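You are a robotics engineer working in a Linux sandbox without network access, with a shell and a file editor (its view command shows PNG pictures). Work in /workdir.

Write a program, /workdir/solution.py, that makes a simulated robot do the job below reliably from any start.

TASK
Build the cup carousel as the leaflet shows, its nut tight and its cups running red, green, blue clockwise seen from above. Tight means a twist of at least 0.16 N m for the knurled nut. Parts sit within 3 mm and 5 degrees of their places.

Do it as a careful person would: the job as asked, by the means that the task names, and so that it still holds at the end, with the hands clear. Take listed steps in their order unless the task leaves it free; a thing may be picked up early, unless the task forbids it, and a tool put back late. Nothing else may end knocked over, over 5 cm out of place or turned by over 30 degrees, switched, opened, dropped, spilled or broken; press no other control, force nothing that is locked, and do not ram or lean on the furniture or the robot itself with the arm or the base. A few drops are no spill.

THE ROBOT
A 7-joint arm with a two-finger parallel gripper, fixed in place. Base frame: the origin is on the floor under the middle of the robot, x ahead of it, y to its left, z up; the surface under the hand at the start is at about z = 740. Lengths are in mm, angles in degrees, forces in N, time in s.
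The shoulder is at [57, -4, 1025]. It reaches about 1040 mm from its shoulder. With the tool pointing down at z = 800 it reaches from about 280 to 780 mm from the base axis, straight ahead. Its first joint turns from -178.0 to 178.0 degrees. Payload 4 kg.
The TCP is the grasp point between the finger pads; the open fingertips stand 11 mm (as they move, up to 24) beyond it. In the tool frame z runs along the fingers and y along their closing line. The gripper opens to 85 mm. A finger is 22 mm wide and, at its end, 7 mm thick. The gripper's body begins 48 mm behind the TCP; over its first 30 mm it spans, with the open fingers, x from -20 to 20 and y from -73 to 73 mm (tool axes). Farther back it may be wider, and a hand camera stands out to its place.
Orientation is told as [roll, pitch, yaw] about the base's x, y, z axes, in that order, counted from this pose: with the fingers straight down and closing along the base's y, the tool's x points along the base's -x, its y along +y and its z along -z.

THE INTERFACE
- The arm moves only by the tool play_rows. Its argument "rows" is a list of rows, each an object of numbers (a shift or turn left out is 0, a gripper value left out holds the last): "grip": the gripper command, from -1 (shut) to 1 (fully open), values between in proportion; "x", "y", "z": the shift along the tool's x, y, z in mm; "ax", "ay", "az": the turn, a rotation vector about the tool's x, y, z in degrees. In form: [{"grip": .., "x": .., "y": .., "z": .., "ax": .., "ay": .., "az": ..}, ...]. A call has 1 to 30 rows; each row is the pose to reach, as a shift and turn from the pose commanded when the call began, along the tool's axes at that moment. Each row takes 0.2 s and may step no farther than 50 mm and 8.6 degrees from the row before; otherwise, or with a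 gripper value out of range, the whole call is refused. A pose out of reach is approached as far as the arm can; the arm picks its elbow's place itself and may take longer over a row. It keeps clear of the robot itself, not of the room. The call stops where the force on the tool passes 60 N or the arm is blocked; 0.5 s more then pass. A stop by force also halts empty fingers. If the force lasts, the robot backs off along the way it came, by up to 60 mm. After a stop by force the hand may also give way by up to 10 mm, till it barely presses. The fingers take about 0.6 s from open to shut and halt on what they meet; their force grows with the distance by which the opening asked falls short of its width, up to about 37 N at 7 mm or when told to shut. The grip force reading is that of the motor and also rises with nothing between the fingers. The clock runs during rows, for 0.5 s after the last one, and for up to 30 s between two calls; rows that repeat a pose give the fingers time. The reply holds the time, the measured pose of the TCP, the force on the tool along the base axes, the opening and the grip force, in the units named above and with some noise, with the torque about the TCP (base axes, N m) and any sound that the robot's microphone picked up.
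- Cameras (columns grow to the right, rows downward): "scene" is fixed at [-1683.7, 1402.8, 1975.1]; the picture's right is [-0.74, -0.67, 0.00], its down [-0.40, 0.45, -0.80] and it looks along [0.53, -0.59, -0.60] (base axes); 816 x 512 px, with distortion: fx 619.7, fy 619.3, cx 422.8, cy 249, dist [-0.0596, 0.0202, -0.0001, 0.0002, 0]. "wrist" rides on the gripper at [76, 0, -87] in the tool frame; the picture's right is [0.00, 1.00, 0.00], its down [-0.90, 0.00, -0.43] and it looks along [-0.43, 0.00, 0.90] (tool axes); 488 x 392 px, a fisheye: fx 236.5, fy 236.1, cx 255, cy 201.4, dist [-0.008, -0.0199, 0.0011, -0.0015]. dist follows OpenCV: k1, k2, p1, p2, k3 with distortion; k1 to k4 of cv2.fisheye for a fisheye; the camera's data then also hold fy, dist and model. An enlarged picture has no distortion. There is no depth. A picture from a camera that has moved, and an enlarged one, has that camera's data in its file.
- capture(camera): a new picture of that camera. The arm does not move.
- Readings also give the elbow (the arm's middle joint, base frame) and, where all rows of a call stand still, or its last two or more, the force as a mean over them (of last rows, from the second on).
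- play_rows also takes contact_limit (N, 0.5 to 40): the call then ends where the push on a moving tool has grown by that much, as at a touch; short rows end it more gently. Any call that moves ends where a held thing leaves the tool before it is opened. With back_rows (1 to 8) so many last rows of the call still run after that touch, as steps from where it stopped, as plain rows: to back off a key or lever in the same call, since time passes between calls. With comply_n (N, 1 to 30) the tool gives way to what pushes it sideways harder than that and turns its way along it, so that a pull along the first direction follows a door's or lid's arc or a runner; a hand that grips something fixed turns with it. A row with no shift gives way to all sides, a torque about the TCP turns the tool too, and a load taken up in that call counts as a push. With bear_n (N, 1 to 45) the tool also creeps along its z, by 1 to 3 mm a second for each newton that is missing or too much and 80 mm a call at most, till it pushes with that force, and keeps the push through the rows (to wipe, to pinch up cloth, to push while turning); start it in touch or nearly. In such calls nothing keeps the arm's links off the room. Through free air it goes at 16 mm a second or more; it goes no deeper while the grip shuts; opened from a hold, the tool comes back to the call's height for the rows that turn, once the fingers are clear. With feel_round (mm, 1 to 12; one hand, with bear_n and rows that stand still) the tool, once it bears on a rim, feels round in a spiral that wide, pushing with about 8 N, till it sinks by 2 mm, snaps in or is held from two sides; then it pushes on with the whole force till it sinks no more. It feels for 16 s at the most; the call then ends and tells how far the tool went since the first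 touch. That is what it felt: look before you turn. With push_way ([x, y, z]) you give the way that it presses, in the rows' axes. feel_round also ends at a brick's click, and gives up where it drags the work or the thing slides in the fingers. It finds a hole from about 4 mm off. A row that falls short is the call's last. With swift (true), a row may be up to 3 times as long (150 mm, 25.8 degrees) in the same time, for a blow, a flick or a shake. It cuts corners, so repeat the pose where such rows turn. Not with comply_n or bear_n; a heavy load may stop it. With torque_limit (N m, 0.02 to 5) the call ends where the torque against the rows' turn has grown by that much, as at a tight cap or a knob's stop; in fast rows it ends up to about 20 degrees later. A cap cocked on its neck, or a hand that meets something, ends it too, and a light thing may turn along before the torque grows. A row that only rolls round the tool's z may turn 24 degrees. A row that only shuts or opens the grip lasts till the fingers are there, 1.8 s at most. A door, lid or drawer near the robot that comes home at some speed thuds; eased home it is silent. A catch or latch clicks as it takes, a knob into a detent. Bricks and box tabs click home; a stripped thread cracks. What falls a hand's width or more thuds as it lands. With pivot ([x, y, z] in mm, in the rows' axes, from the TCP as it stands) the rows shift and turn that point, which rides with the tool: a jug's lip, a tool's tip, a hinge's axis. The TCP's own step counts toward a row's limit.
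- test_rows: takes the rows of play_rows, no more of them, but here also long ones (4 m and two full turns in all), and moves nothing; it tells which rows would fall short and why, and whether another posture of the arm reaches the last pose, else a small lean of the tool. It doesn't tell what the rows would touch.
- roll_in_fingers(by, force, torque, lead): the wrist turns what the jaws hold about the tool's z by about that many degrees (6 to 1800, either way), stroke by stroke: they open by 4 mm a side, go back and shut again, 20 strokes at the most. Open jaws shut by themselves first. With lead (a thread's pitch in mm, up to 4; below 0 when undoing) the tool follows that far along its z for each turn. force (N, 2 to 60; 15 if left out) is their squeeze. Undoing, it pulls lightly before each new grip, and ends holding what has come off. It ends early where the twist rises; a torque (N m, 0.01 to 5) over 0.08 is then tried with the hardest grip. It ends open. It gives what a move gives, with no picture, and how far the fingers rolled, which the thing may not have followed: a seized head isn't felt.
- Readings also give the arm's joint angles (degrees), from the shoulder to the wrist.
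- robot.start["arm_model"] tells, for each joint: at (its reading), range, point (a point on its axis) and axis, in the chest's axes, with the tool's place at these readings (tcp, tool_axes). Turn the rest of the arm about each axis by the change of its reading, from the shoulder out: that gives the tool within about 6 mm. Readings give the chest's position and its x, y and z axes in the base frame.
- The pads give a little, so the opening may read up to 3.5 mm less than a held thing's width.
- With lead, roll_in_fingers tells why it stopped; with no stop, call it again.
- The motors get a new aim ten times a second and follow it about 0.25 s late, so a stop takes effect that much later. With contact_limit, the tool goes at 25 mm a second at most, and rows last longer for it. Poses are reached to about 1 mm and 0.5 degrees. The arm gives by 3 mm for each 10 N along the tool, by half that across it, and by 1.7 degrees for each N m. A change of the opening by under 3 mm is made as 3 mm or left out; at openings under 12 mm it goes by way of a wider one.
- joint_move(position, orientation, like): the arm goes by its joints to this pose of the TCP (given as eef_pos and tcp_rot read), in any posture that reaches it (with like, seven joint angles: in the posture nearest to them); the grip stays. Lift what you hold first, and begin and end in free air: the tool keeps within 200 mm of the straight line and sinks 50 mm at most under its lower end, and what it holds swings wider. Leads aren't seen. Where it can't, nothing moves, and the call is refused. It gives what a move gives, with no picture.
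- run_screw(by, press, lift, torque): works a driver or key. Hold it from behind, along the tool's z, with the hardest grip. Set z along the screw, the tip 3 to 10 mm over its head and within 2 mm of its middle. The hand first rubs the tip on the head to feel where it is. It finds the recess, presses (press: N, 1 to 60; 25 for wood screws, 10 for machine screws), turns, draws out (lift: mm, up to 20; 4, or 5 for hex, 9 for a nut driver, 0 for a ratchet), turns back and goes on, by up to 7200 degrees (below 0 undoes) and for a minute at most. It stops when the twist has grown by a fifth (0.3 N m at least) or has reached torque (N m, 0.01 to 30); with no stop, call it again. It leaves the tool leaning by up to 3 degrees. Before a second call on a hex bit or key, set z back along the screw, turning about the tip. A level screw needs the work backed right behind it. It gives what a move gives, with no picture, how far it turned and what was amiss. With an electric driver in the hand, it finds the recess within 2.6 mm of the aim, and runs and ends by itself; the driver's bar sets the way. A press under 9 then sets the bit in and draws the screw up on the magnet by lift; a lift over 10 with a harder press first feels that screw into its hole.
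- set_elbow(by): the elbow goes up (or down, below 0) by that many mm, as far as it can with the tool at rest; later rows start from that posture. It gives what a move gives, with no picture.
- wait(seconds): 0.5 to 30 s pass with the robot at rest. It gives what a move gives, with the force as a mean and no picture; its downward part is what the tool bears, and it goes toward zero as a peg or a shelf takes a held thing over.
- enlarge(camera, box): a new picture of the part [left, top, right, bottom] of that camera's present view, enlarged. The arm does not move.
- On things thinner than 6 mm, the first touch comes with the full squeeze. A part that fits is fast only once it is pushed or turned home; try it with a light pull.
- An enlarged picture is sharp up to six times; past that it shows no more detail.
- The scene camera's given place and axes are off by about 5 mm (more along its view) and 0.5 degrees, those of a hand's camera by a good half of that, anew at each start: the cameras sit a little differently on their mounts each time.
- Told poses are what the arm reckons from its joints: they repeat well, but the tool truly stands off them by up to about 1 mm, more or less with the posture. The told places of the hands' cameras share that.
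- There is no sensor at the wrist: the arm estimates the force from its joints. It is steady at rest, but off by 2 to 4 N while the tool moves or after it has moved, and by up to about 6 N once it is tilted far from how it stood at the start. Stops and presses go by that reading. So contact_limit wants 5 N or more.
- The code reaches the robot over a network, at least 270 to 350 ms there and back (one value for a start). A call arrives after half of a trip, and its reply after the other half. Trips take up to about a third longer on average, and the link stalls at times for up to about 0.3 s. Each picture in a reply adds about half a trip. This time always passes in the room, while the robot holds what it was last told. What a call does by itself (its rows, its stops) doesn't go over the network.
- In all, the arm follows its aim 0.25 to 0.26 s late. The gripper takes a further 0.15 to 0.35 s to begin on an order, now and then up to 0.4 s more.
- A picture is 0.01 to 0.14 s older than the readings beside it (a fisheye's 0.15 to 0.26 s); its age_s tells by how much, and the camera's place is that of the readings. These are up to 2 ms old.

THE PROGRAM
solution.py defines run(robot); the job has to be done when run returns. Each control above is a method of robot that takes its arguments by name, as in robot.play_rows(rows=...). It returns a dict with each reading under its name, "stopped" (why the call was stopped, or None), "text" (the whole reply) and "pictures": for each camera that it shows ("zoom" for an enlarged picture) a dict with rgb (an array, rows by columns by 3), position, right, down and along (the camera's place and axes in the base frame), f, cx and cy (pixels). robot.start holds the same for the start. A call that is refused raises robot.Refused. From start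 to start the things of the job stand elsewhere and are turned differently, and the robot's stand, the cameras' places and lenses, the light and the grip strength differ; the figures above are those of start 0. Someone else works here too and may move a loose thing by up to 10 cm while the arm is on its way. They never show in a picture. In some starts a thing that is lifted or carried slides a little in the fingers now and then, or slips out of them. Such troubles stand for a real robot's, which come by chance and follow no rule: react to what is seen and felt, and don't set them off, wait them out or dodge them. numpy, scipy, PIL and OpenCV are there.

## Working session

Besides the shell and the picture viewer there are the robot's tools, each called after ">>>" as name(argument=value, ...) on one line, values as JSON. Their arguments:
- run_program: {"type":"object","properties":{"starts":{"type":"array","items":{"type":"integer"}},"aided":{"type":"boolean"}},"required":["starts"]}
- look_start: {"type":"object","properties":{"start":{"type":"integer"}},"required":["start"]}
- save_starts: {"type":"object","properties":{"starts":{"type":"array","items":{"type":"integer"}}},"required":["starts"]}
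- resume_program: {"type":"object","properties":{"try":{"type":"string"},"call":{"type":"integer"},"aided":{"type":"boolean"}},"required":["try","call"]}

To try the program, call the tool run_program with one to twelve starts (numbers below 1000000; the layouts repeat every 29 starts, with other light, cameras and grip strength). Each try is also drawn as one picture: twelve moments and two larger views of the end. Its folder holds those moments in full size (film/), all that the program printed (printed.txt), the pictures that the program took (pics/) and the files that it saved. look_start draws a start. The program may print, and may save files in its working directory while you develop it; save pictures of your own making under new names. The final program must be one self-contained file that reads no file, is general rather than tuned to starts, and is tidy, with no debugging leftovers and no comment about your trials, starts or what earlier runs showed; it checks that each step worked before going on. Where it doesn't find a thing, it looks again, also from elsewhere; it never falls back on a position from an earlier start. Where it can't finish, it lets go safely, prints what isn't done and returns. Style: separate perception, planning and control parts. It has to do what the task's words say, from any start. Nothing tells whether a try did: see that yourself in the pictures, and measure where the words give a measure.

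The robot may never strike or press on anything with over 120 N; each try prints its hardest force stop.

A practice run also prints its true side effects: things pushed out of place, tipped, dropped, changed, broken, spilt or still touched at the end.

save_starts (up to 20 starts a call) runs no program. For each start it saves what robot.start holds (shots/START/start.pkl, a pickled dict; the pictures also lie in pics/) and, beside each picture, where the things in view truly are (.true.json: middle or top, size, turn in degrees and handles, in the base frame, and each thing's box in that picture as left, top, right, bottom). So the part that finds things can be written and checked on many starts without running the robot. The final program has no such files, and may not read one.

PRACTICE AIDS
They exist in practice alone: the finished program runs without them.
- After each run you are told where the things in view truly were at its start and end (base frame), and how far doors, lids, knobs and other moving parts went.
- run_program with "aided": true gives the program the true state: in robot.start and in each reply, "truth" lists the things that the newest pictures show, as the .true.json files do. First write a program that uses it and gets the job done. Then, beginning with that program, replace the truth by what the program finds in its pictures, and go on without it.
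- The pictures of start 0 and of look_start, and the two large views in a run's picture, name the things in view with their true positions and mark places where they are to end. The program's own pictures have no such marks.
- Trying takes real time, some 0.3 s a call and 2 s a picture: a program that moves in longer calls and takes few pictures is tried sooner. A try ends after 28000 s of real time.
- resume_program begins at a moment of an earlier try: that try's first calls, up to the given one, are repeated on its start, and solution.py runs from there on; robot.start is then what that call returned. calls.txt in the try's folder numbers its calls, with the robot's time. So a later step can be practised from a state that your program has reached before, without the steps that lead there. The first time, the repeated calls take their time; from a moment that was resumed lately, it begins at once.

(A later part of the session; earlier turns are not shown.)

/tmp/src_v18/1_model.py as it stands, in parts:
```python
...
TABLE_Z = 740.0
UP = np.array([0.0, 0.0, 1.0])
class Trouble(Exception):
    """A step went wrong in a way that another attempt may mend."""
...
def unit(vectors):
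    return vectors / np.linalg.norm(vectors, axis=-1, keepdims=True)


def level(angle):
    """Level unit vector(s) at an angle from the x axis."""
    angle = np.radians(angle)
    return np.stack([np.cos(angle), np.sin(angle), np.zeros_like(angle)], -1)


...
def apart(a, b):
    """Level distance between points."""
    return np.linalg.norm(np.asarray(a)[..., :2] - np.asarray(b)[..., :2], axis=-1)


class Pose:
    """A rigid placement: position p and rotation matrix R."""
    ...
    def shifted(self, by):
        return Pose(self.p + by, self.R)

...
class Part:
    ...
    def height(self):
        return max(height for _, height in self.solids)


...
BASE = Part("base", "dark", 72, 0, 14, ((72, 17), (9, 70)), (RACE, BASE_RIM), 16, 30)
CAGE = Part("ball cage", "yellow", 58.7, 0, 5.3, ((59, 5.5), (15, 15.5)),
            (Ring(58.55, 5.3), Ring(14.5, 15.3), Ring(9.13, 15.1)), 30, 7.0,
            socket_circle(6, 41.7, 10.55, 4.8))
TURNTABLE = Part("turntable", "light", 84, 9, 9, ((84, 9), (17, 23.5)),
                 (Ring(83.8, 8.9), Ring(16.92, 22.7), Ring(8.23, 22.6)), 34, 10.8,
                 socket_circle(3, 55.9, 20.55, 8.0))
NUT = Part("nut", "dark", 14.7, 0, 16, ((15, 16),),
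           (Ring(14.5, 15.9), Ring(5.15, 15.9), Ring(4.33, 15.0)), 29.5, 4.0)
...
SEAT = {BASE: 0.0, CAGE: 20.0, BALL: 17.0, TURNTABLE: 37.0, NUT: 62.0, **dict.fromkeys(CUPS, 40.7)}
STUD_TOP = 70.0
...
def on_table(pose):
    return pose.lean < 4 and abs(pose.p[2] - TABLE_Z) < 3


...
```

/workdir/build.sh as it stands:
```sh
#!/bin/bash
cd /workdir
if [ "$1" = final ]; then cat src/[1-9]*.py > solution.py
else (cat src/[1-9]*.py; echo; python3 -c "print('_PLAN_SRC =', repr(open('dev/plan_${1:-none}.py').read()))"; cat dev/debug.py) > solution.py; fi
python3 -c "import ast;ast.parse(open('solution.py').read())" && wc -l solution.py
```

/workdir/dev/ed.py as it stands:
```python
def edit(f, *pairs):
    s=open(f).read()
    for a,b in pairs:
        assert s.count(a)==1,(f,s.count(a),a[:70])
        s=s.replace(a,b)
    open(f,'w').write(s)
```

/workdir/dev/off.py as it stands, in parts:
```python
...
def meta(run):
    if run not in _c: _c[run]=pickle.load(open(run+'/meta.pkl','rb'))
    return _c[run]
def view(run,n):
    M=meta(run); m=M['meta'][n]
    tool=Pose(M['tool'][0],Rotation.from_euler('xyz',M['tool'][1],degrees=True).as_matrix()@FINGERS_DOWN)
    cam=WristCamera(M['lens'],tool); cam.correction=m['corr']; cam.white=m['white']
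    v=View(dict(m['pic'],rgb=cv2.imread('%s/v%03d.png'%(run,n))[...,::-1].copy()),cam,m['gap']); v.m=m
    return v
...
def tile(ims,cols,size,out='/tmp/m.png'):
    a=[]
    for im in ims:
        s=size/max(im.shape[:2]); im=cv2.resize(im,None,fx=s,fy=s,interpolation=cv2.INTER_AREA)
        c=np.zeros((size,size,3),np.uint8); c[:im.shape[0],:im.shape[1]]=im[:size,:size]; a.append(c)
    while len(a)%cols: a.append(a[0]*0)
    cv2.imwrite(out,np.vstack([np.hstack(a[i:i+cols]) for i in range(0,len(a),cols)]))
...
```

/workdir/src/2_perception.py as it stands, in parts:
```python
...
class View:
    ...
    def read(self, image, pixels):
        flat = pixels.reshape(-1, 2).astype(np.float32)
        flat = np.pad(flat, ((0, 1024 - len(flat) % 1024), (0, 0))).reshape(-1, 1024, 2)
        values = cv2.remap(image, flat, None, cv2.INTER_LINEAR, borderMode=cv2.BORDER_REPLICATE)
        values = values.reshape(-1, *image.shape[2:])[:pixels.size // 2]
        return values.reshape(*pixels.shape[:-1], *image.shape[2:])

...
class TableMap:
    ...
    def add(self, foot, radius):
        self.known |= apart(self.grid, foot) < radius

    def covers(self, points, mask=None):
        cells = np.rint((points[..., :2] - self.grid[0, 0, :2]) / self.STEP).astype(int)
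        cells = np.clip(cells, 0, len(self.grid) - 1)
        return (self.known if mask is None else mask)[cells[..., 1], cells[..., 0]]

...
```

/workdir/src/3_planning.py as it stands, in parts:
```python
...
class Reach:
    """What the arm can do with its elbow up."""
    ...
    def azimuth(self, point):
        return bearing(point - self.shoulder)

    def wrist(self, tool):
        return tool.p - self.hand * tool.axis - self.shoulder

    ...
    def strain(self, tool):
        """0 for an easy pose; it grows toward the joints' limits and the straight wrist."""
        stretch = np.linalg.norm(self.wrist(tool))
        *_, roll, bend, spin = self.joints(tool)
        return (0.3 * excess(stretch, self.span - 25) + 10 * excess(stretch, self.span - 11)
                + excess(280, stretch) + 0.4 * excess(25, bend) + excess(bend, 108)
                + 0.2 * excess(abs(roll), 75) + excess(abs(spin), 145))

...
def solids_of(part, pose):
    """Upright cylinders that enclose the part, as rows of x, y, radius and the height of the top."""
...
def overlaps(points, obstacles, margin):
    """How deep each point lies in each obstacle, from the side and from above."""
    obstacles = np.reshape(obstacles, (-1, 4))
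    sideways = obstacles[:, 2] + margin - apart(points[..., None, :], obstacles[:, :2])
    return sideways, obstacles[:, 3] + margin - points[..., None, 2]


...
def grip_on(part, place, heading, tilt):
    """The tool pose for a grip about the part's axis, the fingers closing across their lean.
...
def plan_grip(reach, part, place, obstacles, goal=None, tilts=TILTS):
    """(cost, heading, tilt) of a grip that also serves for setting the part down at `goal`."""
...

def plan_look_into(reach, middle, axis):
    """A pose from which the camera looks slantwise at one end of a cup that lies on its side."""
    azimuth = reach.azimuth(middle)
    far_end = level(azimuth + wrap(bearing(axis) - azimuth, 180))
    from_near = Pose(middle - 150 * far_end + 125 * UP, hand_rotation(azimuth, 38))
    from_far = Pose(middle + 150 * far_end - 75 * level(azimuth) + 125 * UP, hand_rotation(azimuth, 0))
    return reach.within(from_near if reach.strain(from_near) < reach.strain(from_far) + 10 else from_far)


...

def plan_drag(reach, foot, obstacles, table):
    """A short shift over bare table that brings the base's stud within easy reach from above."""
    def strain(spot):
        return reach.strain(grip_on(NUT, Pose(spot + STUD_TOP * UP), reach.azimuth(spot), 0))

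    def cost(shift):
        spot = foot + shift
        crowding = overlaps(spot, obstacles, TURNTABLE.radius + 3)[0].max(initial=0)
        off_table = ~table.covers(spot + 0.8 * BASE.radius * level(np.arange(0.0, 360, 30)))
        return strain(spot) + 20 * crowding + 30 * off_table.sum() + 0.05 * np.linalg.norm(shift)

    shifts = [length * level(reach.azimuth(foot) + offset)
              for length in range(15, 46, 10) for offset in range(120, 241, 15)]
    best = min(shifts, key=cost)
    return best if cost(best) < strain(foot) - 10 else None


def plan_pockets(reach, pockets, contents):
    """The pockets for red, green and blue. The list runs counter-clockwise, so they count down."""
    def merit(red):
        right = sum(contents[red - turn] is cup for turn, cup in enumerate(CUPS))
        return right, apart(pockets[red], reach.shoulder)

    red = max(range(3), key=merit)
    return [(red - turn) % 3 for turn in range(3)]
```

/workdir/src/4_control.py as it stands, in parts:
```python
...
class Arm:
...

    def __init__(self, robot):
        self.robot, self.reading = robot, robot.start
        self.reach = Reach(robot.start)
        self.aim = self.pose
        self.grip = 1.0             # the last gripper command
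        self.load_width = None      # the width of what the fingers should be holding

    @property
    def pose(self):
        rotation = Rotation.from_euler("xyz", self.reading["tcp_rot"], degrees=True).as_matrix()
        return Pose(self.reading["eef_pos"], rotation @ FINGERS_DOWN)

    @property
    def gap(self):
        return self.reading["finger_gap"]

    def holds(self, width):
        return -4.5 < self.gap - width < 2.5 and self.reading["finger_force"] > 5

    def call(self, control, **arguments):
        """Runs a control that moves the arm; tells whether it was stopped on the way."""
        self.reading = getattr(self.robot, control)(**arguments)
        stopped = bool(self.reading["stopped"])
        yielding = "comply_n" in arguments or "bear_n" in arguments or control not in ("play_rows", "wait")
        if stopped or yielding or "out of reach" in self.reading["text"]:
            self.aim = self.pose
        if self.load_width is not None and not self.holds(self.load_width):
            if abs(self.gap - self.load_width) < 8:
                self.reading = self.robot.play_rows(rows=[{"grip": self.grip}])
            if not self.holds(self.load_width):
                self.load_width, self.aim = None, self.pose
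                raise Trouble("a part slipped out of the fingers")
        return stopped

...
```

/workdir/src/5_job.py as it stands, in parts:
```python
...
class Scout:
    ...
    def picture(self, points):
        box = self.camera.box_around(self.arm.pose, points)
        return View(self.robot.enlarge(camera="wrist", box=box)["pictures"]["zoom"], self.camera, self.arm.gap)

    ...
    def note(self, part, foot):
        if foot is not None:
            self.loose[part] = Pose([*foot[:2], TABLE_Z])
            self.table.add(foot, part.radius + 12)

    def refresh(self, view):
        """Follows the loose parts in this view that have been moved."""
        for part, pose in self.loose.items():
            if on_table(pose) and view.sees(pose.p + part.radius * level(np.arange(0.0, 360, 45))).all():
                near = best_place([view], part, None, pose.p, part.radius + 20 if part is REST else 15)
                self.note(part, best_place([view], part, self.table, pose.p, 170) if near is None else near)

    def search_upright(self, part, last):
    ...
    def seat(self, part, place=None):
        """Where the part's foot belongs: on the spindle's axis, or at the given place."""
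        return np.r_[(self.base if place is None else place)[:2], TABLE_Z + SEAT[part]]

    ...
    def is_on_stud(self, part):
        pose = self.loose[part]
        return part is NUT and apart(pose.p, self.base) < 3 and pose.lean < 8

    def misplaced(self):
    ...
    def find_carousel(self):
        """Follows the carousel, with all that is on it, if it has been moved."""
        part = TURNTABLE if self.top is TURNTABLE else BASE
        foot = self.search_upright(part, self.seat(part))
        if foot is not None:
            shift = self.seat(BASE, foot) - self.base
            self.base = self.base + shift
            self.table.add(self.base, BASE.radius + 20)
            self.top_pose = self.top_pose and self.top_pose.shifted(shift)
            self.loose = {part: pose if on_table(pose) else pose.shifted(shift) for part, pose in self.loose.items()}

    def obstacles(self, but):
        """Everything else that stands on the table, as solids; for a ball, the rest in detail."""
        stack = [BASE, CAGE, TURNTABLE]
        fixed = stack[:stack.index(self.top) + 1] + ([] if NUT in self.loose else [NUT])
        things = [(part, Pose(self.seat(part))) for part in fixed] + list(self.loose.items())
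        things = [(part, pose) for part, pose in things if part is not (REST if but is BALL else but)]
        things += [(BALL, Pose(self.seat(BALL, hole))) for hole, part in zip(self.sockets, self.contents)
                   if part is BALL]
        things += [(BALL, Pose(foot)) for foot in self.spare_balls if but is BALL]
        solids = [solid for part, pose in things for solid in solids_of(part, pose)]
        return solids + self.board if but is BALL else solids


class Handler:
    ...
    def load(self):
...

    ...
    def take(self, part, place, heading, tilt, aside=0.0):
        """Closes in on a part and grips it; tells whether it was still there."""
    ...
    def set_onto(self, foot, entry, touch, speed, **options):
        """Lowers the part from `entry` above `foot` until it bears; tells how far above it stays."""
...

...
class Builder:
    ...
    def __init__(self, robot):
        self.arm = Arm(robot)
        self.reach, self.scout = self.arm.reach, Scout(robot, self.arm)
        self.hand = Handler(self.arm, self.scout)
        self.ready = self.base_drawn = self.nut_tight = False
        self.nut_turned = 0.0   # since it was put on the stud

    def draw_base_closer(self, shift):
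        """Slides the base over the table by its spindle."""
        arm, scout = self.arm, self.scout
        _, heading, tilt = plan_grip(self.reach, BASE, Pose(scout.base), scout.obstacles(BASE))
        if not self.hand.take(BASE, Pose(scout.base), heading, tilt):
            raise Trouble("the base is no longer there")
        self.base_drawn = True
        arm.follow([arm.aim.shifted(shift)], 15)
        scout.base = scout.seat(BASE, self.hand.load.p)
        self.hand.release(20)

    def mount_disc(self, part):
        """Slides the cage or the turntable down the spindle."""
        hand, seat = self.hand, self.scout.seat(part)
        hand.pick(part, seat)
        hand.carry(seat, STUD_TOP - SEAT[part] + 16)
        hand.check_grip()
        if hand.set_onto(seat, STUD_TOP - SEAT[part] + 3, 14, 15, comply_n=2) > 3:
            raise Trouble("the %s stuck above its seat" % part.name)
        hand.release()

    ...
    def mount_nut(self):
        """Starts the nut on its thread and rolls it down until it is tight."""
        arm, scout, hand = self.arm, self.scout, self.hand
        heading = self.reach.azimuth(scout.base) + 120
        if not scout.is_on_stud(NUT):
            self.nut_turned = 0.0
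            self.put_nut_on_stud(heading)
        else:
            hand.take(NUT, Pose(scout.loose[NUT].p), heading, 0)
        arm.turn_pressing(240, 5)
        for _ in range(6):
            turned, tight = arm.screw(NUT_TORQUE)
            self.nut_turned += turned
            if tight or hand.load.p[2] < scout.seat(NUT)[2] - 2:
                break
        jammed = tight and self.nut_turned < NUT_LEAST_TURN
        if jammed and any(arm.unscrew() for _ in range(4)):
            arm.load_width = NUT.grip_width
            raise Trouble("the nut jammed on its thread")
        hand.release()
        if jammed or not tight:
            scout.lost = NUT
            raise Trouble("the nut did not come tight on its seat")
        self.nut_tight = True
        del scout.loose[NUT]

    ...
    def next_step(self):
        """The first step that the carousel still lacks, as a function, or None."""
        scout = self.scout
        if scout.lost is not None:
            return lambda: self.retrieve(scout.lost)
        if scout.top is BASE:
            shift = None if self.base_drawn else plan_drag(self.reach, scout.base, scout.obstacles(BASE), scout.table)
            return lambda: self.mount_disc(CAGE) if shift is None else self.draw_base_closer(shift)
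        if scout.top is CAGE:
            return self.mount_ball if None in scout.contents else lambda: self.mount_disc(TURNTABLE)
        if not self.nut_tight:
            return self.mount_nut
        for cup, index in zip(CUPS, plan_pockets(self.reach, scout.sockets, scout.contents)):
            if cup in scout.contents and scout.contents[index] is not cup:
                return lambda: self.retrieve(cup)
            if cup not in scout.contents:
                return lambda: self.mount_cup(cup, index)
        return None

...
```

```bash
cd /workdir && cat > solution.py <<'EOF'
import numpy as np
from scipy.spatial.transform import Rotation
def run(robot):
    o=robot.start
    R=Rotation.from_euler("xyz",o["tcp_rot"],degrees=True).as_matrix()@np.diag([-1.,1,-1])
    d=R.T@np.array([-85,85,0.])
    o=robot.play_rows(rows=[dict(zip("xyz",(d*min(k,28)/28).tolist())) for k in range(1,31)]); print(o["eef_pos"],o["contact_force"])
    o=robot.play_rows(rows=[{"grip":0}])
    d=R.T@np.array([0,0,100.])
    o=robot.play_rows(rows=[dict(zip("xyz",(d*k/8).tolist())) for k in range(1,9)]); o=robot.capture(camera="scene")
EOF
python3 - <<'EOF'
import sys; sys.path.insert(0,'dev')
from off import *
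import json
D=[]
for f in sorted(glob.glob('shots/*/start.pkl')):
    st=pickle.load(open(f,'rb')); r=Reach(st)
    for j in glob.glob(os.path.dirname(f)+'/pics/*scene*.true.json'):
        T=json.load(open(j)); T=T if isinstance(T,list) else T.get('things',T)
        for t in T:
            if t['name']=='carousel base':
                p=np.r_[t['middle'][:2] if 'middle' in t else t['top'][:2],TABLE_Z] if 'middle' in t or 'top' in t else None
                if p is None: print(t); break
                D.append((round(float(apart(p,r.shoulder))),round(r.strain(grip_on(NUT,Pose(p+70*UP),r.azimuth(p),0)),1)))
print(sorted(D)[::-1]); print(r.span,r.hand,r.shoulder)
for d in range(690,760,5):
    p=np.r_[r.shoulder[:2],TABLE_Z]+d*level(30.); g=grip_on(NUT,Pose(p+70*UP),30,0); print(d,round(r.strain(g),1),round(r.span-np.linalg.norm(r.wrist(g)),1),round(r.span-np.linalg.norm(r.wrist(g.shifted(45*UP))),1))
EOF
```

```text
{'name': 'carousel base', 'centre': [577.0, 318.0, 775.0], 'size': [143.0, 144.0, 70.0], 'yaw': -132.0, 'tilt': 0, 'foot_top_z': [740.0, 810.0], 'box': [180, 135, 216, 159]}
{'name': 'carousel base', 'centre': [558.0, 304.0, 775.0], 'size': [143.0, 144.0, 70.0], 'yaw': -133.0, 'tilt': 0, 'foot_top_z': [740.0, 810.0], 'box': [283, 132, 313, 151]}
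{'name': 'carousel base', 'centre': [548.0, 411.0, 775.0], 'size': [143.0, 144.0, 70.0], 'yaw': 43.0, 'tilt': 0, 'foot_top_z': [740.0, 810.0], 'box': [407, 147, 429, 164]}
{'name': 'carousel base', 'centre': [632.0, 150.0, 775.0], 'size': [143.0, 144.0, 70.0], 'yaw': -45.0, 'tilt': 0, 'foot_top_z': [740.0, 810.0], 'box': [330, 119, 359, 137]}
{'name': 'carousel base', 'centre': [526.0, 522.0, 775.0], 'size': [143.0, 144.0, 70.0], 'yaw': -53.0, 'tilt': 0, 'foot_top_z': [740.0, 810.0], 'box': [266, 125, 297, 142]}
{'name': 'carousel base', 'centre': [599.0, 386.0, 775.0], 'size': [143.0, 144.0, 70.0], 'yaw': -111.0, 'tilt': 0, 'foot_top_z': [740.0, 810.0], 'box': [255, 116, 288, 135]}
{'name': 'carousel base', 'centre': [547.0, 490.0, 775.0], 'size': [143.0, 144.0, 70.0], 'yaw': -75.0, 'tilt': 0, 'foot_top_z': [740.0, 810.0], 'box': [164, 153, 201, 174]}
{'name': 'carousel base', 'centre': [599.0, 492.0, 775.0], 'size': [143.0, 144.0, 70.0], 'yaw': 131.0, 'tilt': 0, 'foot_top_z': [740.0, 810.0], 'box': [183, 191, 216, 213]}
{'name': 'carousel base', 'centre': [505.0, 333.0, 775.0], 'size': [143.0, 144.0, 70.0], 'yaw': -124.0, 'tilt': 0, 'foot_top_z': [740.0, 810.0], 'box': [185, 150, 223, 171]}
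{'name': 'carousel base', 'centre': [453.0, 390.0, 775.0], 'size': [143.0, 144.0, 70.0], 'yaw': 12.0, 'tilt': 0, 'foot_top_z': [740.0, 810.0], 'box': [195, 164, 229, 187]}
{'name': 'carousel base', 'centre': [587.0, 308.0, 775.0], 'size': [143.0, 144.0, 70.0], 'yaw': 161.0, 'tilt': 0, 'foot_top_z': [740.0, 810.0], 'box': [425, 222, 479, 272]}
{'name': 'carousel base', 'centre': [455.0, 469.0, 775.0], 'size': [143.0, 144.0, 70.0], 'yaw': -45.0, 'tilt': 0, 'foot_top_z': [740.0, 810.0], 'box': [365, 144, 398, 163]}
{'name': 'carousel base', 'centre': [646.0, -123.0, 775.0], 'size': [143.0, 144.0, 70.0], 'yaw': -137.0, 'tilt': 0, 'foot_top_z': [740.0, 810.0], 'box': [185, 137, 221, 162]}
{'name': 'carousel base', 'centre': [476.0, 274.0, 775.0], 'size': [143.0, 144.0, 70.0], 'yaw': -119.0, 'tilt': 0, 'foot_top_z': [740.0, 810.0], 'box': [238, 157, 274, 178]}
{'name': 'carousel base', 'centre': [504.0, 332.0, 775.0], 'size': [143.0, 144.0, 70.0], 'yaw': -145.0, 'tilt': 0, 'foot_top_z': [740.0, 810.0], 'box': [272, 117, 300, 135]}
{'name': 'carousel base', 'centre': [502.0, 455.0, 775.0], 'size': [143.0, 144.0, 70.0], 'yaw': -133.0, 'tilt': 0, 'foot_top_z': [740.0, 810.0], 'box': [163, 130, 199, 152]}
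{'name': 'carousel base', 'centre': [532.0, 454.0, 775.0], 'size': [143.0, 144.0, 70.0], 'yaw': -56.0, 'tilt': 0, 'foot_top_z': [740.0, 810.0], 'box': [220, 128, 254, 149]}
{'name': 'carousel base', 'centre': [495.0, 395.0, 775.0], 'size': [143.0, 144.0, 70.0], 'yaw': 157.0, 'tilt': 0, 'foot_top_z': [740.0, 810.0], 'box': [258, 171, 292, 189]}
{'name': 'carousel base', 'centre': [575.0, 468.0, 775.0], 'size': [143.0, 144.0, 70.0], 'yaw': 51.0, 'tilt': 0, 'foot_top_z': [740.0, 810.0], 'box': [313, 122, 341, 139]}
{'name': 'carousel base', 'centre': [527.0, 382.0, 775.0], 'size': [143.0, 144.0, 70.0], 'yaw': 50.0, 'tilt': 0, 'foot_top_z': [740.0, 810.0], 'box': [267, 137, 302, 157]}
{'name': 'carousel base', 'centre': [551.0, 451.0, 775.0], 'size': [143.0, 144.0, 70.0], 'yaw': -54.0, 'tilt': 0, 'foot_top_z': [740.0, 810.0], 'box': [179, 151, 217, 171]}
{'name': 'carousel base', 'centre': [533.0, 445.0, 775.0], 'size': [143.0, 144.0, 70.0], 'yaw': -41.0, 'tilt': 0, 'foot_top_z': [740.0, 810.0], 'box': [215, 142, 250, 162]}
{'name': 'carousel base', 'centre': [591.0, 356.0, 775.0], 'size': [143.0, 144.0, 70.0], 'yaw': -140.0, 'tilt': 0, 'foot_top_z': [740.0, 810.0], 'box': [210, 150, 246, 171]}
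{'name': 'carousel base', 'centre': [488.0, 556.0, 775.0], 'size': [143.0, 144.0, 70.0], 'yaw': 133.0, 'tilt': 0, 'foot_top_z': [740.0, 810.0], 'box': [154, 160, 189, 183]}
{'name': 'carousel base', 'centre': [598.0, 437.0, 775.0], 'size': [143.0, 144.0, 70.0], 'yaw': -45.0, 'tilt': 0, 'foot_top_z': [740.0, 810.0], 'box': [223, 131, 253, 153]}
{'name': 'carousel base', 'centre': [560.0, 400.0, 775.0], 'size': [143.0, 144.0, 70.0], 'yaw': 140.0, 'tilt': 0, 'foot_top_z': [740.0, 810.0], 'box': [371, 233, 416, 269]}
{'name': 'carousel base', 'centre': [529.0, 318.0, 775.0], 'size': [143.0, 144.0, 70.0], 'yaw': -43.0, 'tilt': 0, 'foot_top_z': [740.0, 810.0], 'box': [268, 105, 299, 124]}
{'name': 'carousel base', 'centre': [526.0, 253.0, 775.0], 'size': [143.0, 144.0, 70.0], 'yaw': -92.0, 'tilt': 0, 'foot_top_z': [740.0, 810.0], 'box': [399, 147, 432, 165]}
{'name': 'carousel base', 'centre': [570.0, 393.0, 775.0], 'size': [143.0, 144.0, 70.0], 'yaw': -46.0, 'tilt': 0, 'foot_top_z': [740.0, 810.0], 'box': [188, 161, 225, 183]}
[]
735.1736682978857 309.50008077543373 [  60.    -0.1 1024.9]
690 0.0 34.4 25.2
695 0.0 29.5 20.4
700 0.1 24.6 15.5
705 1.6 19.7 10.6
710 3.1 14.7 5.8
715 16.4 9.8 0.9
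720 67.2 4.9 -4.0
725 118.0 -0.0 -8.8
730 168.8 -5.0 -13.7
735 219.6 -9.9 -18.6
740 270.4 -14.8 -23.5
745 321.2 -19.8 -28.3
750 372.0 -24.7 -33.2
755 422.8 -29.6 -38.1
```

>>> resume_program(try="025_start1030", call=54, aided=true)

```text
start 1030: the program ran to its end; ended at 137 s after 4 calls; force stops 0; side effects: none; picture: runs/026_start1030/film.png
truly, at the start (base frame, mm): carousel base middle [599.0, 492.0, 775.0], turned 131.0 degrees; ball cage middle [409.0, 707.0, 748.0], turned 177.0 degrees; bearing ball middle [337.0, 410.0, 761.0], turned -49.0 degrees; bearing ball middle [364.0, 379.0, 761.0], turned -49.0 degrees; bearing ball middle [392.0, 347.0, 761.0], turned -49.0 degrees; bearing ball middle [369.0, 438.0, 761.0], turned -49.0 degrees; bearing ball middle [396.0, 406.0, 761.0], turned -49.0 degrees; bearing ball middle [424.0, 374.0, 761.0], turned -49.0 degrees; turntable middle [704.0, 304.0, 752.0], turned -138.0 degrees; sorting cup middle [524.0, 269.0, 762.0], turned 129.0 degrees; sorting cup middle [720.0, 132.0, 762.0], turned -93.0 degrees; sorting cup middle [257.0, 612.0, 762.0], turned 57.0 degrees; knurled nut middle [488.0, 425.0, 748.0], turned 83.0 degrees; ball rest middle [380.0, 392.0, 747.0], turned -49.0 degrees; white plug middle [193.0, 674.0, 747.0], turned -45.0 degrees
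truly, at the end (base frame, mm): carousel base middle [544.0, 537.0, 775.0], turned 117.0 degrees; ball cage middle [409.0, 707.0, 748.0], turned 177.0 degrees; bearing ball middle [369.0, 438.0, 761.0], turned -49.0 degrees; bearing ball middle [396.0, 406.0, 761.0], turned -49.0 degrees; bearing ball middle [424.0, 374.0, 761.0], turned -49.0 degrees; turntable middle [704.0, 304.0, 752.0], turned -138.0 degrees; sorting cup middle [524.0, 269.0, 762.0], turned 129.0 degrees; sorting cup middle [720.0, 132.0, 762.0], turned -93.0 degrees; sorting cup middle [257.0, 612.0, 762.0], turned 57.0 degrees; knurled nut middle [488.0, 425.0, 748.0], turned 83.0 degrees; ball rest middle [380.0, 392.0, 747.0], turned -49.0 degrees; leaflet middle [812.0, 611.0, 873.0], turned -59.0 degrees; white plug middle [193.0, 674.0, 747.0], turned -45.0 degrees; blue plug middle [159.0, 711.0, 747.0], turned -45.0 degrees
[540.5, 533.5, 795.4] [6.8, -7.0, 1.2]
```

```bash
cd /workdir && python3 - <<'EOF'
import sys; sys.path.insert(0,'dev')
from ed import edit
s=open('src/3_planning.py').read()
a=s.index('def plan_drag'); b=s.index('def plan_pockets')
s=s[:a]+'''def plan_drag(reach, foot, obstacles, table):
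    """A shift over bare table that brings the base's stud within easy reach from above, or None."""
    azimuth = reach.azimuth(foot)

    def strain(spot):
        return reach.strain(grip_on(NUT, Pose(spot + STUD_TOP * UP), azimuth, 0))

    def cost(shift):
        spot, way = foot + shift, foot + np.linspace(0, 1, 8)[:, None] * shift
        crowding = (overlaps(way[1:], obstacles, BASE.radius + 4)[0].max(initial=0)
                    + overlaps(spot, obstacles, TURNTABLE.radius + 3)[0].max(initial=0))
        off_table = ~table.covers(spot + 0.8 * BASE.radius * level(np.arange(0.0, 360, 30)))
        # The base lags a little behind the hand that draws it.
        return (strain(spot - 8 * unit(shift)) + 20 * crowding + 30 * off_table.sum()
                + 0.05 * np.linalg.norm(shift))

    if strain(foot) < 5:
        return None
    best = min((length * level(azimuth + offset) for length in range(20, 151, 10)
                for offset in range(110, 251, 10)), key=cost)
    return best if cost(best) < strain(foot) else None


'''+s[b:]
open('src/3_planning.py','w').write(s)
edit('src/4_control.py',
('''        yielding = "comply_n" in arguments or "bear_n" in arguments or control not in ("play_rows", "wait")
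        if stopped or yielding or "out of reach" in self.reading["text"]:
''','''        self_steered = "bear_n" in arguments or control not in ("play_rows", "wait")
        if stopped or self_steered or "out of reach" in self.reading["text"]:
'''))
edit('src/5_job.py',
('''        pose = self.loose[part]
        return part is NUT and apart(pose.p, self.base) < 3 and pose.lean < 8
''','''        """Nothing but the stud can bear an upright nut at its height."""
        pose = self.loose[part]
        return part is NUT and pose.lean < 8 and -4 < pose.p[2] - self.seat(NUT)[2] < STUD_TOP - SEAT[NUT] + 3
'''),
('''    def obstacles(self, but):''','''    @property
    def clutter(self):
        """The loose parts on the table, as solids."""
        return [solid for part, pose in self.loose.items() if on_table(pose) for solid in solids_of(part, pose)]

    def obstacles(self, but):'''),
('self.ready = self.base_drawn = self.nut_tight = False','self.ready = self.nut_tight = False'),
('''    def draw_base_closer(self, shift):
        """Slides the base over the table by its spindle."""
        arm, scout = self.arm, self.scout
        _, heading, tilt = plan_grip(self.reach, BASE, Pose(scout.base), scout.obstacles(BASE))
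        if not self.hand.take(BASE, Pose(scout.base), heading, tilt):
            raise Trouble("the base is no longer there")
        self.base_drawn = True
''','''    def draw_closer(self, shift):
        """Slides the carousel over the table by its spindle or the hub on it."""
        arm, scout = self.arm, self.scout
        place = Pose(scout.seat(scout.top))
        _, heading, tilt = plan_grip(self.reach, scout.top, place, scout.obstacles(scout.top))
        if not self.hand.take(scout.top, place, heading, tilt):
            raise Trouble("the carousel is no longer there")
'''),
('''        scout.base = scout.seat(BASE, self.hand.load.p)
''','''        scout.follow_carousel(self.hand.load.p)
'''),
('''        if foot is not None:
            shift = self.seat(BASE, foot) - self.base
            self.base = self.base + shift
            self.table.add(self.base, BASE.radius + 20)
            self.top_pose = self.top_pose and self.top_pose.shifted(shift)
            self.loose = {part: pose if on_table(pose) else pose.shifted(shift) for part, pose in self.loose.items()}
''','''        if foot is not None:
            self.follow_carousel(foot)

    def follow_carousel(self, foot):
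        """Notes that the carousel, with all that is on it, now stands there."""
        shift = self.seat(BASE, foot) - self.base
        self.base = self.base + shift
        self.table.add(self.base, BASE.radius + 20)
        self.top_pose = self.top_pose and self.top_pose.shifted(shift)
        self.loose = {part: pose if on_table(pose) else pose.shifted(shift) for part, pose in self.loose.items()}
'''),
('''        """Follows the carousel, with all that is on it, if it has been moved."""
''',''),
('''        if hand.set_onto(seat, STUD_TOP - SEAT[part] + 3, 14, 15, comply_n=2) > 3:''',
 '''        # A disc that is well on the spindle slides the last few mm by itself.
        if hand.set_onto(seat, STUD_TOP - SEAT[part] + 3, 14, 15, comply_n=2) > 10:'''),
('''            hand.take(NUT, Pose(scout.loose[NUT].p), heading, 0)''',
 '''            hand.take(NUT, Pose([*scout.base[:2], scout.loose[NUT].p[2]]), heading, 0)'''),
('''        if scout.top is BASE:
            shift = None if self.base_drawn else plan_drag(self.reach, scout.base, scout.obstacles(BASE), scout.table)
            return lambda: self.mount_disc(CAGE) if shift is None else self.draw_base_closer(shift)
        if scout.top is CAGE:
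            return self.mount_ball if None in scout.contents else lambda: self.mount_disc(TURNTABLE)
        if not self.nut_tight:
            return self.mount_nut
''','''        if scout.top is CAGE:
            return self.mount_ball if None in scout.contents else lambda: self.mount_disc(TURNTABLE)
        if not self.nut_tight:
            shift = plan_drag(self.reach, scout.base, scout.clutter, scout.table)
            if shift is not None:
                return lambda: self.draw_closer(shift)
            return self.mount_nut if scout.top is TURNTABLE else lambda: self.mount_disc(CAGE)
'''),
)
EOF
cat > dev/plan_late.py <<'EOF'
SEED=4
def inject(name, n, rng): return None
_pd = plan_drag
def plan_drag(reach, foot, obstacles, table):
    return _pd(reach, foot, obstacles, table) if _B[0].scout.top is TURNTABLE else None
EOF
./build.sh none; grep -n "def release" -A10 src/5_job.py
```

```text
1925 solution.py
379:    def release(self, extra=12):
380-        """Opens the fingers, notes where the part is left, and backs away."""
381-        part, self.part = self.part, None
382-        if part in self.scout.loose:
383-            self.scout.loose[part] = self.load
384-        self.arm.set_gap(part.grip_width + extra)
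385-        self.arm.move([self.arm.aim.shifted(-20 * self.arm.aim.axis + 25 * UP)], 50)
386-
387-    def park(self):
388-        """Stands the held part on a free spot of the table; a ball goes back where it lay.
389-
```

```bash
cd /workdir && ./build.sh late
```

```text
1925 solution.py
```

>>> run_program(starts=[1030,1059], aided=true)

```text
start 1030: the program ran to its end; ended at 772 s after 301 calls; force stops 0; side effects: none; picture: runs/027_start1030/film.png
truly, at the start (base frame, mm): carousel base middle [599.0, 492.0, 775.0], turned 131.0 degrees; ball cage middle [409.0, 707.0, 748.0], turned 177.0 degrees; bearing ball middle [337.0, 410.0, 761.0], turned -49.0 degrees; bearing ball middle [364.0, 379.0, 761.0], turned -49.0 degrees; bearing ball middle [392.0, 347.0, 761.0], turned -49.0 degrees; bearing ball middle [369.0, 438.0, 761.0], turned -49.0 degrees; bearing ball middle [396.0, 406.0, 761.0], turned -49.0 degrees; bearing ball middle [424.0, 374.0, 761.0], turned -49.0 degrees; turntable middle [704.0, 304.0, 752.0], turned -138.0 degrees; sorting cup middle [524.0, 269.0, 762.0], turned 129.0 degrees; sorting cup middle [720.0, 132.0, 762.0], turned -93.0 degrees; sorting cup middle [257.0, 612.0, 762.0], turned 57.0 degrees; knurled nut middle [488.0, 425.0, 748.0], turned 83.0 degrees; ball rest middle [380.0, 392.0, 747.0], turned -49.0 degrees; white plug middle [193.0, 674.0, 747.0], turned -45.0 degrees
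truly, at the end (base frame, mm): carousel base middle [595.0, 465.0, 775.0], turned 135.0 degrees; ball cage middle [596.0, 465.0, 768.0], turned 158.0 degrees; turntable middle [596.0, 464.0, 789.0], turned -98.0 degrees; sorting cup middle [630.0, 509.0, 803.0], turned 170.0 degrees; sorting cup middle [617.0, 412.0, 803.0], turned -23.0 degrees; sorting cup middle [540.0, 472.0, 803.0], turned 0.0 degrees; knurled nut middle [596.0, 464.0, 810.0], turned 64.0 degrees; ball rest middle [382.0, 392.0, 747.0], turned -50.0 degrees; leaflet middle [812.0, 611.0, 873.0], turned -59.0 degrees
The carousel is built.
{} calls 301 pics 78 clock 771.8 cpu 35

start 1059: the program ran to its end; ended at 763 s after 305 calls; force stops 0; side effects: none; picture: runs/027_start1059/film.png
truly, at the start (base frame, mm): carousel base middle [599.0, 492.0, 775.0], turned 131.0 degrees; ball cage middle [409.0, 707.0, 748.0], turned 177.0 degrees; bearing ball middle [337.0, 410.0, 761.0], turned -49.0 degrees; bearing ball middle [364.0, 379.0, 761.0], turned -49.0 degrees; bearing ball middle [392.0, 347.0, 761.0], turned -49.0 degrees; bearing ball middle [369.0, 438.0, 761.0], turned -49.0 degrees; bearing ball middle [396.0, 406.0, 761.0], turned -49.0 degrees; bearing ball middle [424.0, 374.0, 761.0], turned -49.0 degrees; turntable middle [704.0, 304.0, 752.0], turned -138.0 degrees; sorting cup middle [524.0, 269.0, 762.0], turned 129.0 degrees; sorting cup middle [720.0, 132.0, 762.0], turned -93.0 degrees; sorting cup middle [257.0, 612.0, 762.0], turned 57.0 degrees; knurled nut middle [488.0, 425.0, 748.0], turned 83.0 degrees
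truly, at the end (base frame, mm): carousel base middle [589.0, 455.0, 775.0], turned 136.0 degrees; turntable middle [589.0, 455.0, 789.0], turned -120.0 degrees; sorting cup middle [638.0, 483.0, 803.0], turned 168.0 degrees; sorting cup middle [589.0, 399.0, 803.0], turned -38.0 degrees; sorting cup middle [541.0, 483.0, 803.0], turned -15.0 degrees; knurled nut middle [589.0, 455.0, 810.0], turned -128.0 degrees; ball rest middle [381.0, 392.0, 747.0], turned -49.0 degrees; leaflet middle [812.0, 611.0, 873.0], turned -59.0 degrees
The carousel is built.
{} calls 305 pics 78 clock 762.4 cpu 34
```

```bash
cd /workdir && for s in 1031 1032 1033 1034 1035; do echo == $s; grep "INJECTED\|locate_fallen\|look_into<.*\|!!!!!\|lost [rgb]" runs/025_start$s/log.txt | grep -v "move<" | cut -c1-140; done; cat > /tmp/t5.py <<'EOF'
import sys,time; sys.path.insert(0,'dev')
from off import *
ims=[]
for run in sorted(glob.glob('runs/025_*')):
    for n,m in meta(run)['meta'].items():
        if 'look_into' in m['who']:
            im=view(run,n).picture['rgb'][...,::-1].copy(); cv2.putText(im,run[-4:]+' %d'%n,(5,30),0,1,(255,255,255),2); ims.append(im)
tile(ims,5,300)
EOF
python3 /tmp/t5.py
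```

```text
== 1031
#227 INJECTED drop of red cup row 15 of 24 [574.9, 312.8, 851.6]
!!!!! a part slipped out of the fingers.
===== turntable lost red cup [None, None, None] [504.38, 333.5, 740.0]
    locate_fallen ('red cup', [575.0, 313.0, 740.0], '[608.74, 279.31, 739.68] lean 1.6')
#275 INJECTED drop of green cup row 13 of 18 [478.9, 285.9, 850.4]
!!!!! a part slipped out of the fingers.
===== turntable lost green cup ['red cup', None, None] [505.02, 333.21, 740.0]
    locate_fallen ('green cup', [478.0, 284.0, 740.0], '[475.64, 276.37, 785.22] lean 14.3')
#338 INJECTED drop of blue cup row 15 of 28 [430.6, 435.8, 841.8]
!!!!! a part slipped out of the fingers.
===== turntable lost blue cup ['red cup', None, 'green cup'] [504.75, 333.18, 740.0]
    locate_fallen ('blue cup', [430.0, 436.0, 740.0], '[402.18, 467.65, 739.76] lean 0.6')
== 1032
#241 INJECTED drop of red cup row 13 of 23 [463.6, 433.1, 882.3]
!!!!! a part slipped out of the fingers.
===== turntable lost red cup [None, None, None] [451.84, 390.31, 740.0]
    locate_fallen ('red cup', [463.0, 432.0, 740.0], '[378.32, 376.32, 799.57] lean 93.8')
#256 PIC [130, 176, 211, 253] look<look_into<find<retrieve
===== turntable lost red cup [None, None, None] [451.84, 390.31, 740.0]
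    locate_fallen ('red cup', [345.0, 353.0, 740.0], '[296.92, 357.24, 760.47] lean 99.4')
#276 PIC [93, 132, 167, 216] look<look_into<find<retrieve
#325 INJECTED drop of green cup row 13 of 21 [489.4, 332.4, 850.7]
!!!!! a part slipped out of the fingers.
===== turntable lost green cup ['red cup', None, None] [452.16, 390.42, 740.0]
    locate_fallen ('green cup', [489.0, 332.0, 740.0], '[524.83, 198.57, 736.03] lean 4.3')
===== turntable lost green cup ['red cup', None, None] [452.16, 390.42, 740.0]
    locate_fallen ('green cup', [543.0, 188.0, 740.0], '[511.64, 215.71, 762.13] lean 98.1')
#359 PIC [95, 136, 171, 219] look<look_into<find<retrieve
#411 INJECTED drop of blue cup row 8 of 16 [247.3, 544.1, 836.9]
!!!!! a part slipped out of the fingers.
===== turntable lost blue cup ['red cup', None, 'green cup'] [452.44, 390.39, 740.0]
    locate_fallen ('blue cup', [247.0, 545.0, 740.0], '[171.99, 614.0, 760.89] lean 96.6')
#426 PIC [339, 135, 414, 219] look<look_into<find<retrieve
== 1033
!!!!! the turntable stuck above its seat.
!!!!! the arm did not get to its place.
!!!!! a part slipped out of the fingers.
    locate_fallen ('turntable', [446.0, 437.0, 740.0], '[444.88, 436.57, 739.61] lean 0.1')
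#289 INJECTED drop of red cup row 13 of 20 [640.5, 304.6, 850.8]
!!!!! the arm did not get to its place.
#339 INJECTED drop of green cup row 10 of 15 [561.5, 257.8, 850.7]
!!!!! a part slipped out of the fingers.
===== turntable lost green cup ['red cup', None, None] [585.7, 308.34, 740.0]
    locate_fallen ('green cup', [562.0, 258.0, 740.0], '[543.81, 247.17, 786.27] lean 0.6')
#399 INJECTED drop of blue cup row 16 of 25 [533.0, 363.3, 849.9]
!!!!! a part slipped out of the fingers.
===== turntable lost blue cup ['red cup', None, 'green cup'] [585.51, 308.48, 740.0]
    locate_fallen ('blue cup', [533.0, 364.0, 740.0], '[458.32, 285.62, 770.93] lean 97.0')
#414 PIC [280, 187, 363, 261] look<look_into<find<retrieve
!!!!! a part slipped out of the fingers.
===== turntable lost blue cup ['red cup', None, 'green cup'] [585.51, 308.48, 740.0]
    locate_fallen ('blue cup', [477.0, 355.0, 740.0], '[437.08, 377.71, 761.75] lean 95.0')
#438 PIC [80, 102, 152, 189] look<look_into<find<retrieve
== 1034
#231 INJECTED drop of red cup row 20 of 29 [517.6, 464.7, 851.5]
!!!!! a part slipped out of the fingers.
===== turntable lost red cup [None, None, None] [453.52, 468.18, 740.0]
    locate_fallen ('red cup', [517.0, 465.0, 740.0], '[615.4, 395.69, 737.31] lean 1.4')
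===== turntable lost red cup [None, None, None] [453.52, 468.18, 740.0]
    locate_fallen ('red cup', [603.0, 416.0, 740.0], '[597.81, 414.69, 757.73] lean 91.3')
#265 PIC [351, 214, 418, 295] look<look_into<find<retrieve
#316 INJECTED drop of green cup row 17 of 25 [450.4, 407.3, 850.3]
!!!!! a part slipped out of the fingers.
===== turntable lost green cup ['red cup', None, None] [453.61, 467.9, 740.0]
    locate_fallen ('green cup', [451.0, 407.0, 740.0], '[509.76, 324.24, 757.36] lean 106.9')
#331 PIC [355, 109, 427, 195] look<look_into<find<retrieve
#388 INJECTED drop of blue cup row 10 of 15 [415.2, 508.8, 850.2]
!!!!! a part slipped out of the fingers.
===== turntable lost blue cup ['red cup', None, 'green cup'] [453.8, 468.41, 740.0]
    locate_fallen ('blue cup', [415.0, 509.0, 740.0], '[401.41, 510.24, 787.43] lean 20.5')
== 1035
#228 INJECTED drop of red cup row 8 of 15 [525.7, 292.4, 851.9]
!!!!! the arm did not get to its place.
#276 INJECTED drop of green cup row 11 of 19 [465.1, 209.8, 851.4]
!!!!! a part slipped out of the fingers.
===== turntable lost green cup ['red cup', None, None] [475.78, 274.04, 740.0]
    locate_fallen ('green cup', [466.0, 210.0, 740.0], '[513.4, 102.02, 759.39] lean 89.4')
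#291 PIC [365, 67, 435, 156] look<look_into<find<retrieve
#339 INJECTED drop of blue cup row 11 of 16 [406.3, 508.9, 836.1]
!!!!! a part slipped out of the fingers.
===== turntable lost blue cup ['red cup', None, 'green cup'] [475.08, 274.07, 740.0]
    locate_fallen ('blue cup', [406.0, 509.0, 740.0], '[406.39, 530.65, 739.29] lean 1.1')
```

View /tmp/m.png

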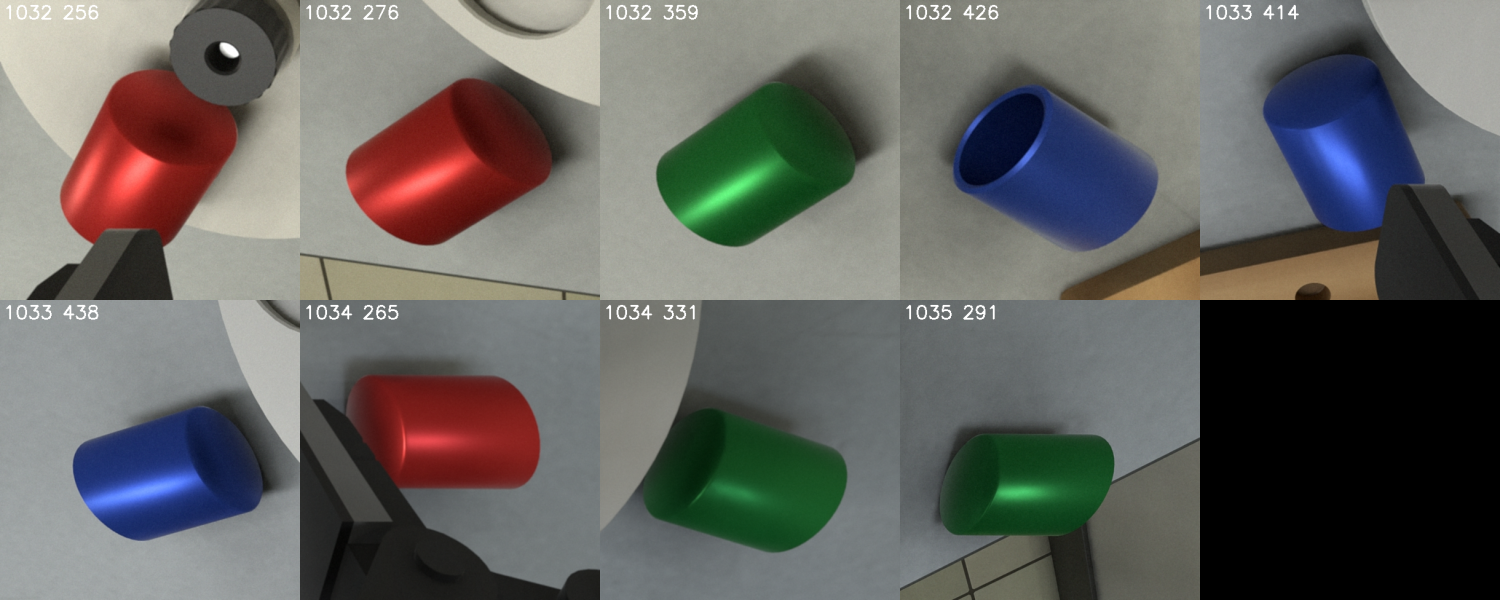

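```bash
cd /workdir && grep -v " fit \|best_place" runs/025_start1033/log.txt | sed -n '/^#193/,/^#200/p;/^#414/,/^#430/p' | cut -c1-250
```

```text
#193 402.5 play {'rows': 6} [585.7, 304.7, 854.5] F [-1.2, -2.5, -5.3] g 34.0 29.7 j [28, 41, 1, 86, -9, 38, 9]  move<carry<carry<park<recover
!!!!! the arm did not get to its place.
#194 PIC [123, 85, 395, 357] look<measure_grip<recover
    locate_held ('turntable', 'SLID [0.1, 0.2, 0.1] turn [-0.2, 0.8, -0.1]')
    plan_parking [445.69, 437.5, 740.0]
    plan_carry [[586, 308, 84], [556, 322, 83], [526, 337, 83], [496, 352, 83], [466, 366, 50], [454, 400, 30], [446, 438, 16]]
#195 404.7 play {'rows': 3} [585.8, 304.8, 860.5] F [-0.4, -1.9, -4.7] g 34.0 29.4 j [28, 40, 1, 86, -9, 39, 9]  move<carry<carry<park<recover
#196 409.4 play {'rows': 19} [444.9, 435.5, 793.6] F [-2.0, -2.2, -4.5] g 34.0 30.3 j [47, 44, 0, 94, -3, 27, 4]  move<carry<carry<park<recover
#197 412.0 play {'rows': 8, 'contact_limit': 6} [445.4, 436.3, 776.0] F [-0.1, 0.4, -2.5] g 34.0 29.6 j [48, 46, 0, 94, -3, 25, 3] stopped in row 8: the force on the tool changed by as much as was aske lower<park<recover
#198 413.3 play {'rows': {'grip': 0.08235294117647052}} [445.4, 436.0, 776.3] F [-0.4, -0.6, -0.2] g 46.2 0.2 j [48, 46, 0, 94, -3, 25, 3]  set_gap<release<park<recover
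#199 415.3 play {'rows': 6} [442.7, 432.2, 821.3] F [-0.9, -2.1, -2.5] g 46.2 0.0 j [48, 41, 0, 94, -3, 30, 3]  move<release<park<recover
#200 417.4 play {'rows': 6} [442.7, 432.2, 881.2] F [0.5, -1.2, -1.4] g 46.2 0.0 j [48, 36, 1, 91, -2, 39, 2]  rise<recover
#414 PIC [280, 187, 363, 261] look<look_into<find<retrieve
    plan_grip ('blue cup', [66.5, 23.1, -90.0])
#415 1006.7 play {'rows': 13} [429.8, 340.2, 842.5] F [-0.4, -0.4, -3.2] g 85.1 0.0 j [76, 46, 13, 98, 45, 53, -30]  move<travel<take<retrieve
#416 1008.2 play {'rows': {'grip': 0.2705882352941176}} [429.9, 340.3, 842.7] F [-0.5, -0.3, -3.2] g 54.0 0.0 j [75, 46, 13, 98, 45, 53, -30]  set_gap<take<retrieve
#417 1009.8 play {'rows': 4} [429.8, 340.2, 817.2] F [-1.1, -0.4, -0.1] g 54.0 0.1 j [76, 49, 13, 98, 46, 50, -32]  move<take<retrieve
#418 1011.3 play {'rows': 3} [429.8, 340.3, 817.6] F [-0.9, 0.5, -1.7] g 54.0 0.1 j [76, 49, 13, 99, 46, 50, -33]  move<take<retrieve
#419 1014.7 play {'rows': 13, 'contact_limit': 7} [460.2, 322.3, 779.8] F [-1.3, 1.2, -1.4] g 54.0 0.1 j [73, 53, 15, 99, 49, 44, -35]  lower<take<retrieve
#420 1016.4 play {'rows': {'grip': -0.17647058823529416}} [460.8, 322.3, 780.5] F [-1.7, 0.6, -1.8] g 37.4 7.6 j [73, 53, 15, 99, 49, 44, -35]  set_gap<grasp<take<retrieve
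    plan_parking [456.52, 366.45, 740.0]
    plan_grip ('blue cup', [18.3, 100.6, 60.0])
    plan_grip ('blue cup', [14.4, 115.4, 60.0])
    plan_grip ('blue cup', [10.6, 130.4, 60.0])
    plan_grip ('blue cup', [8.1, 145.5, 60.0])
    plan_grip ('blue cup', [8.4, 160.7, 60.0])
    plan_grip ('blue cup', [56.6, -75.2, 60.0])
    plan_grip ('blue cup', [53.2, -45.0, 60.0])
    plan_grip ('blue cup', [96.9, -29.9, 60.0])
    plan_grip ('blue cup', [96.2, -44.9, 60.0])
    plan_grip ('blue cup', [91.2, -15.2, 60.0])
#421 1021.5 play {'rows': 21} [460.6, 322.4, 894.5] F [-1.0, 0.1, -4.6] g 37.4 8.1 j [71, 40, 13, 98, 45, 55, -23]  move<park<retrieve
#422 1025.7 play {'rows': 16} [464.3, 349.3, 895.1] F [-0.6, -1.2, 0.3] g 37.4 8.1 j [51, 46, 13, 67, -1, 78, -42]  move<park<retrieve
#423 1029.7 play {'rows': 16} [465.8, 361.0, 794.2] F [0.9, -1.3, -0.3] g 37.4 7.6 j [50, 47, 15, 85, -14, 50, -63]  move<park<retrieve
#424 1031.5 play {'rows': 8, 'contact_limit': 6} [466.7, 361.6, 789.1] F [1.4, -0.6, 1.2] g 35.5 3.1 j [50, 48, 15, 85, -14, 49, -63] stopped in row 4: the held thing left the tool; the commanded pose is  lower<park<retrieve
#425 1032.5 play {'rows': {'grip': -0.17647058823529416}} [466.7, 361.6, 789.2] F [1.5, -0.6, 1.1] g 35.1 3.4 j [50, 48, 15, 85, -14, 49, -63]  lower<park<retrieve
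!!!!! a part slipped out of the fingers.
#426 1034.3 play {'rows': 4} [466.6, 361.5, 804.7] F [0.2, -1.0, -1.8] g 34.0 0.0 j [50, 46, 15, 85, -14, 50, -63]  after_slip<recover
#427 1035.7 play {'rows': {'grip': -0.05882352941176472}} [466.6, 361.5, 804.7] F [0.3, -0.9, -1.8] g 40.0 0.0 j [50, 46, 15, 85, -14, 50, -63]  set_gap<release<after_slip<recover
#428 1037.7 play {'rows': 6} [466.9, 361.8, 849.8] F [0.2, -2.6, -2.2] g 40.0 0.1 j [51, 43, 16, 82, -13, 56, -64]  move<release<after_slip<recover
#429 1039.4 play {'rows': 4} [467.3, 361.6, 879.1] F [0.3, 0.4, -1.9] g 40.0 0.1 j [51, 40, 16, 80, -12, 60, -65]  rise<recover
===== turntable lost blue cup ['red cup', None, 'green cup'] [585.51, 308.48, 740.0]
#430 1041.0 play {'rows': 4} [476.2, 355.1, 940.1] F [-0.8, -0.4, -1.1] g 40.0 0.1 j [51, 37, 19, 74, -12, 70, -71]  move<travel<hover<circle<find
```

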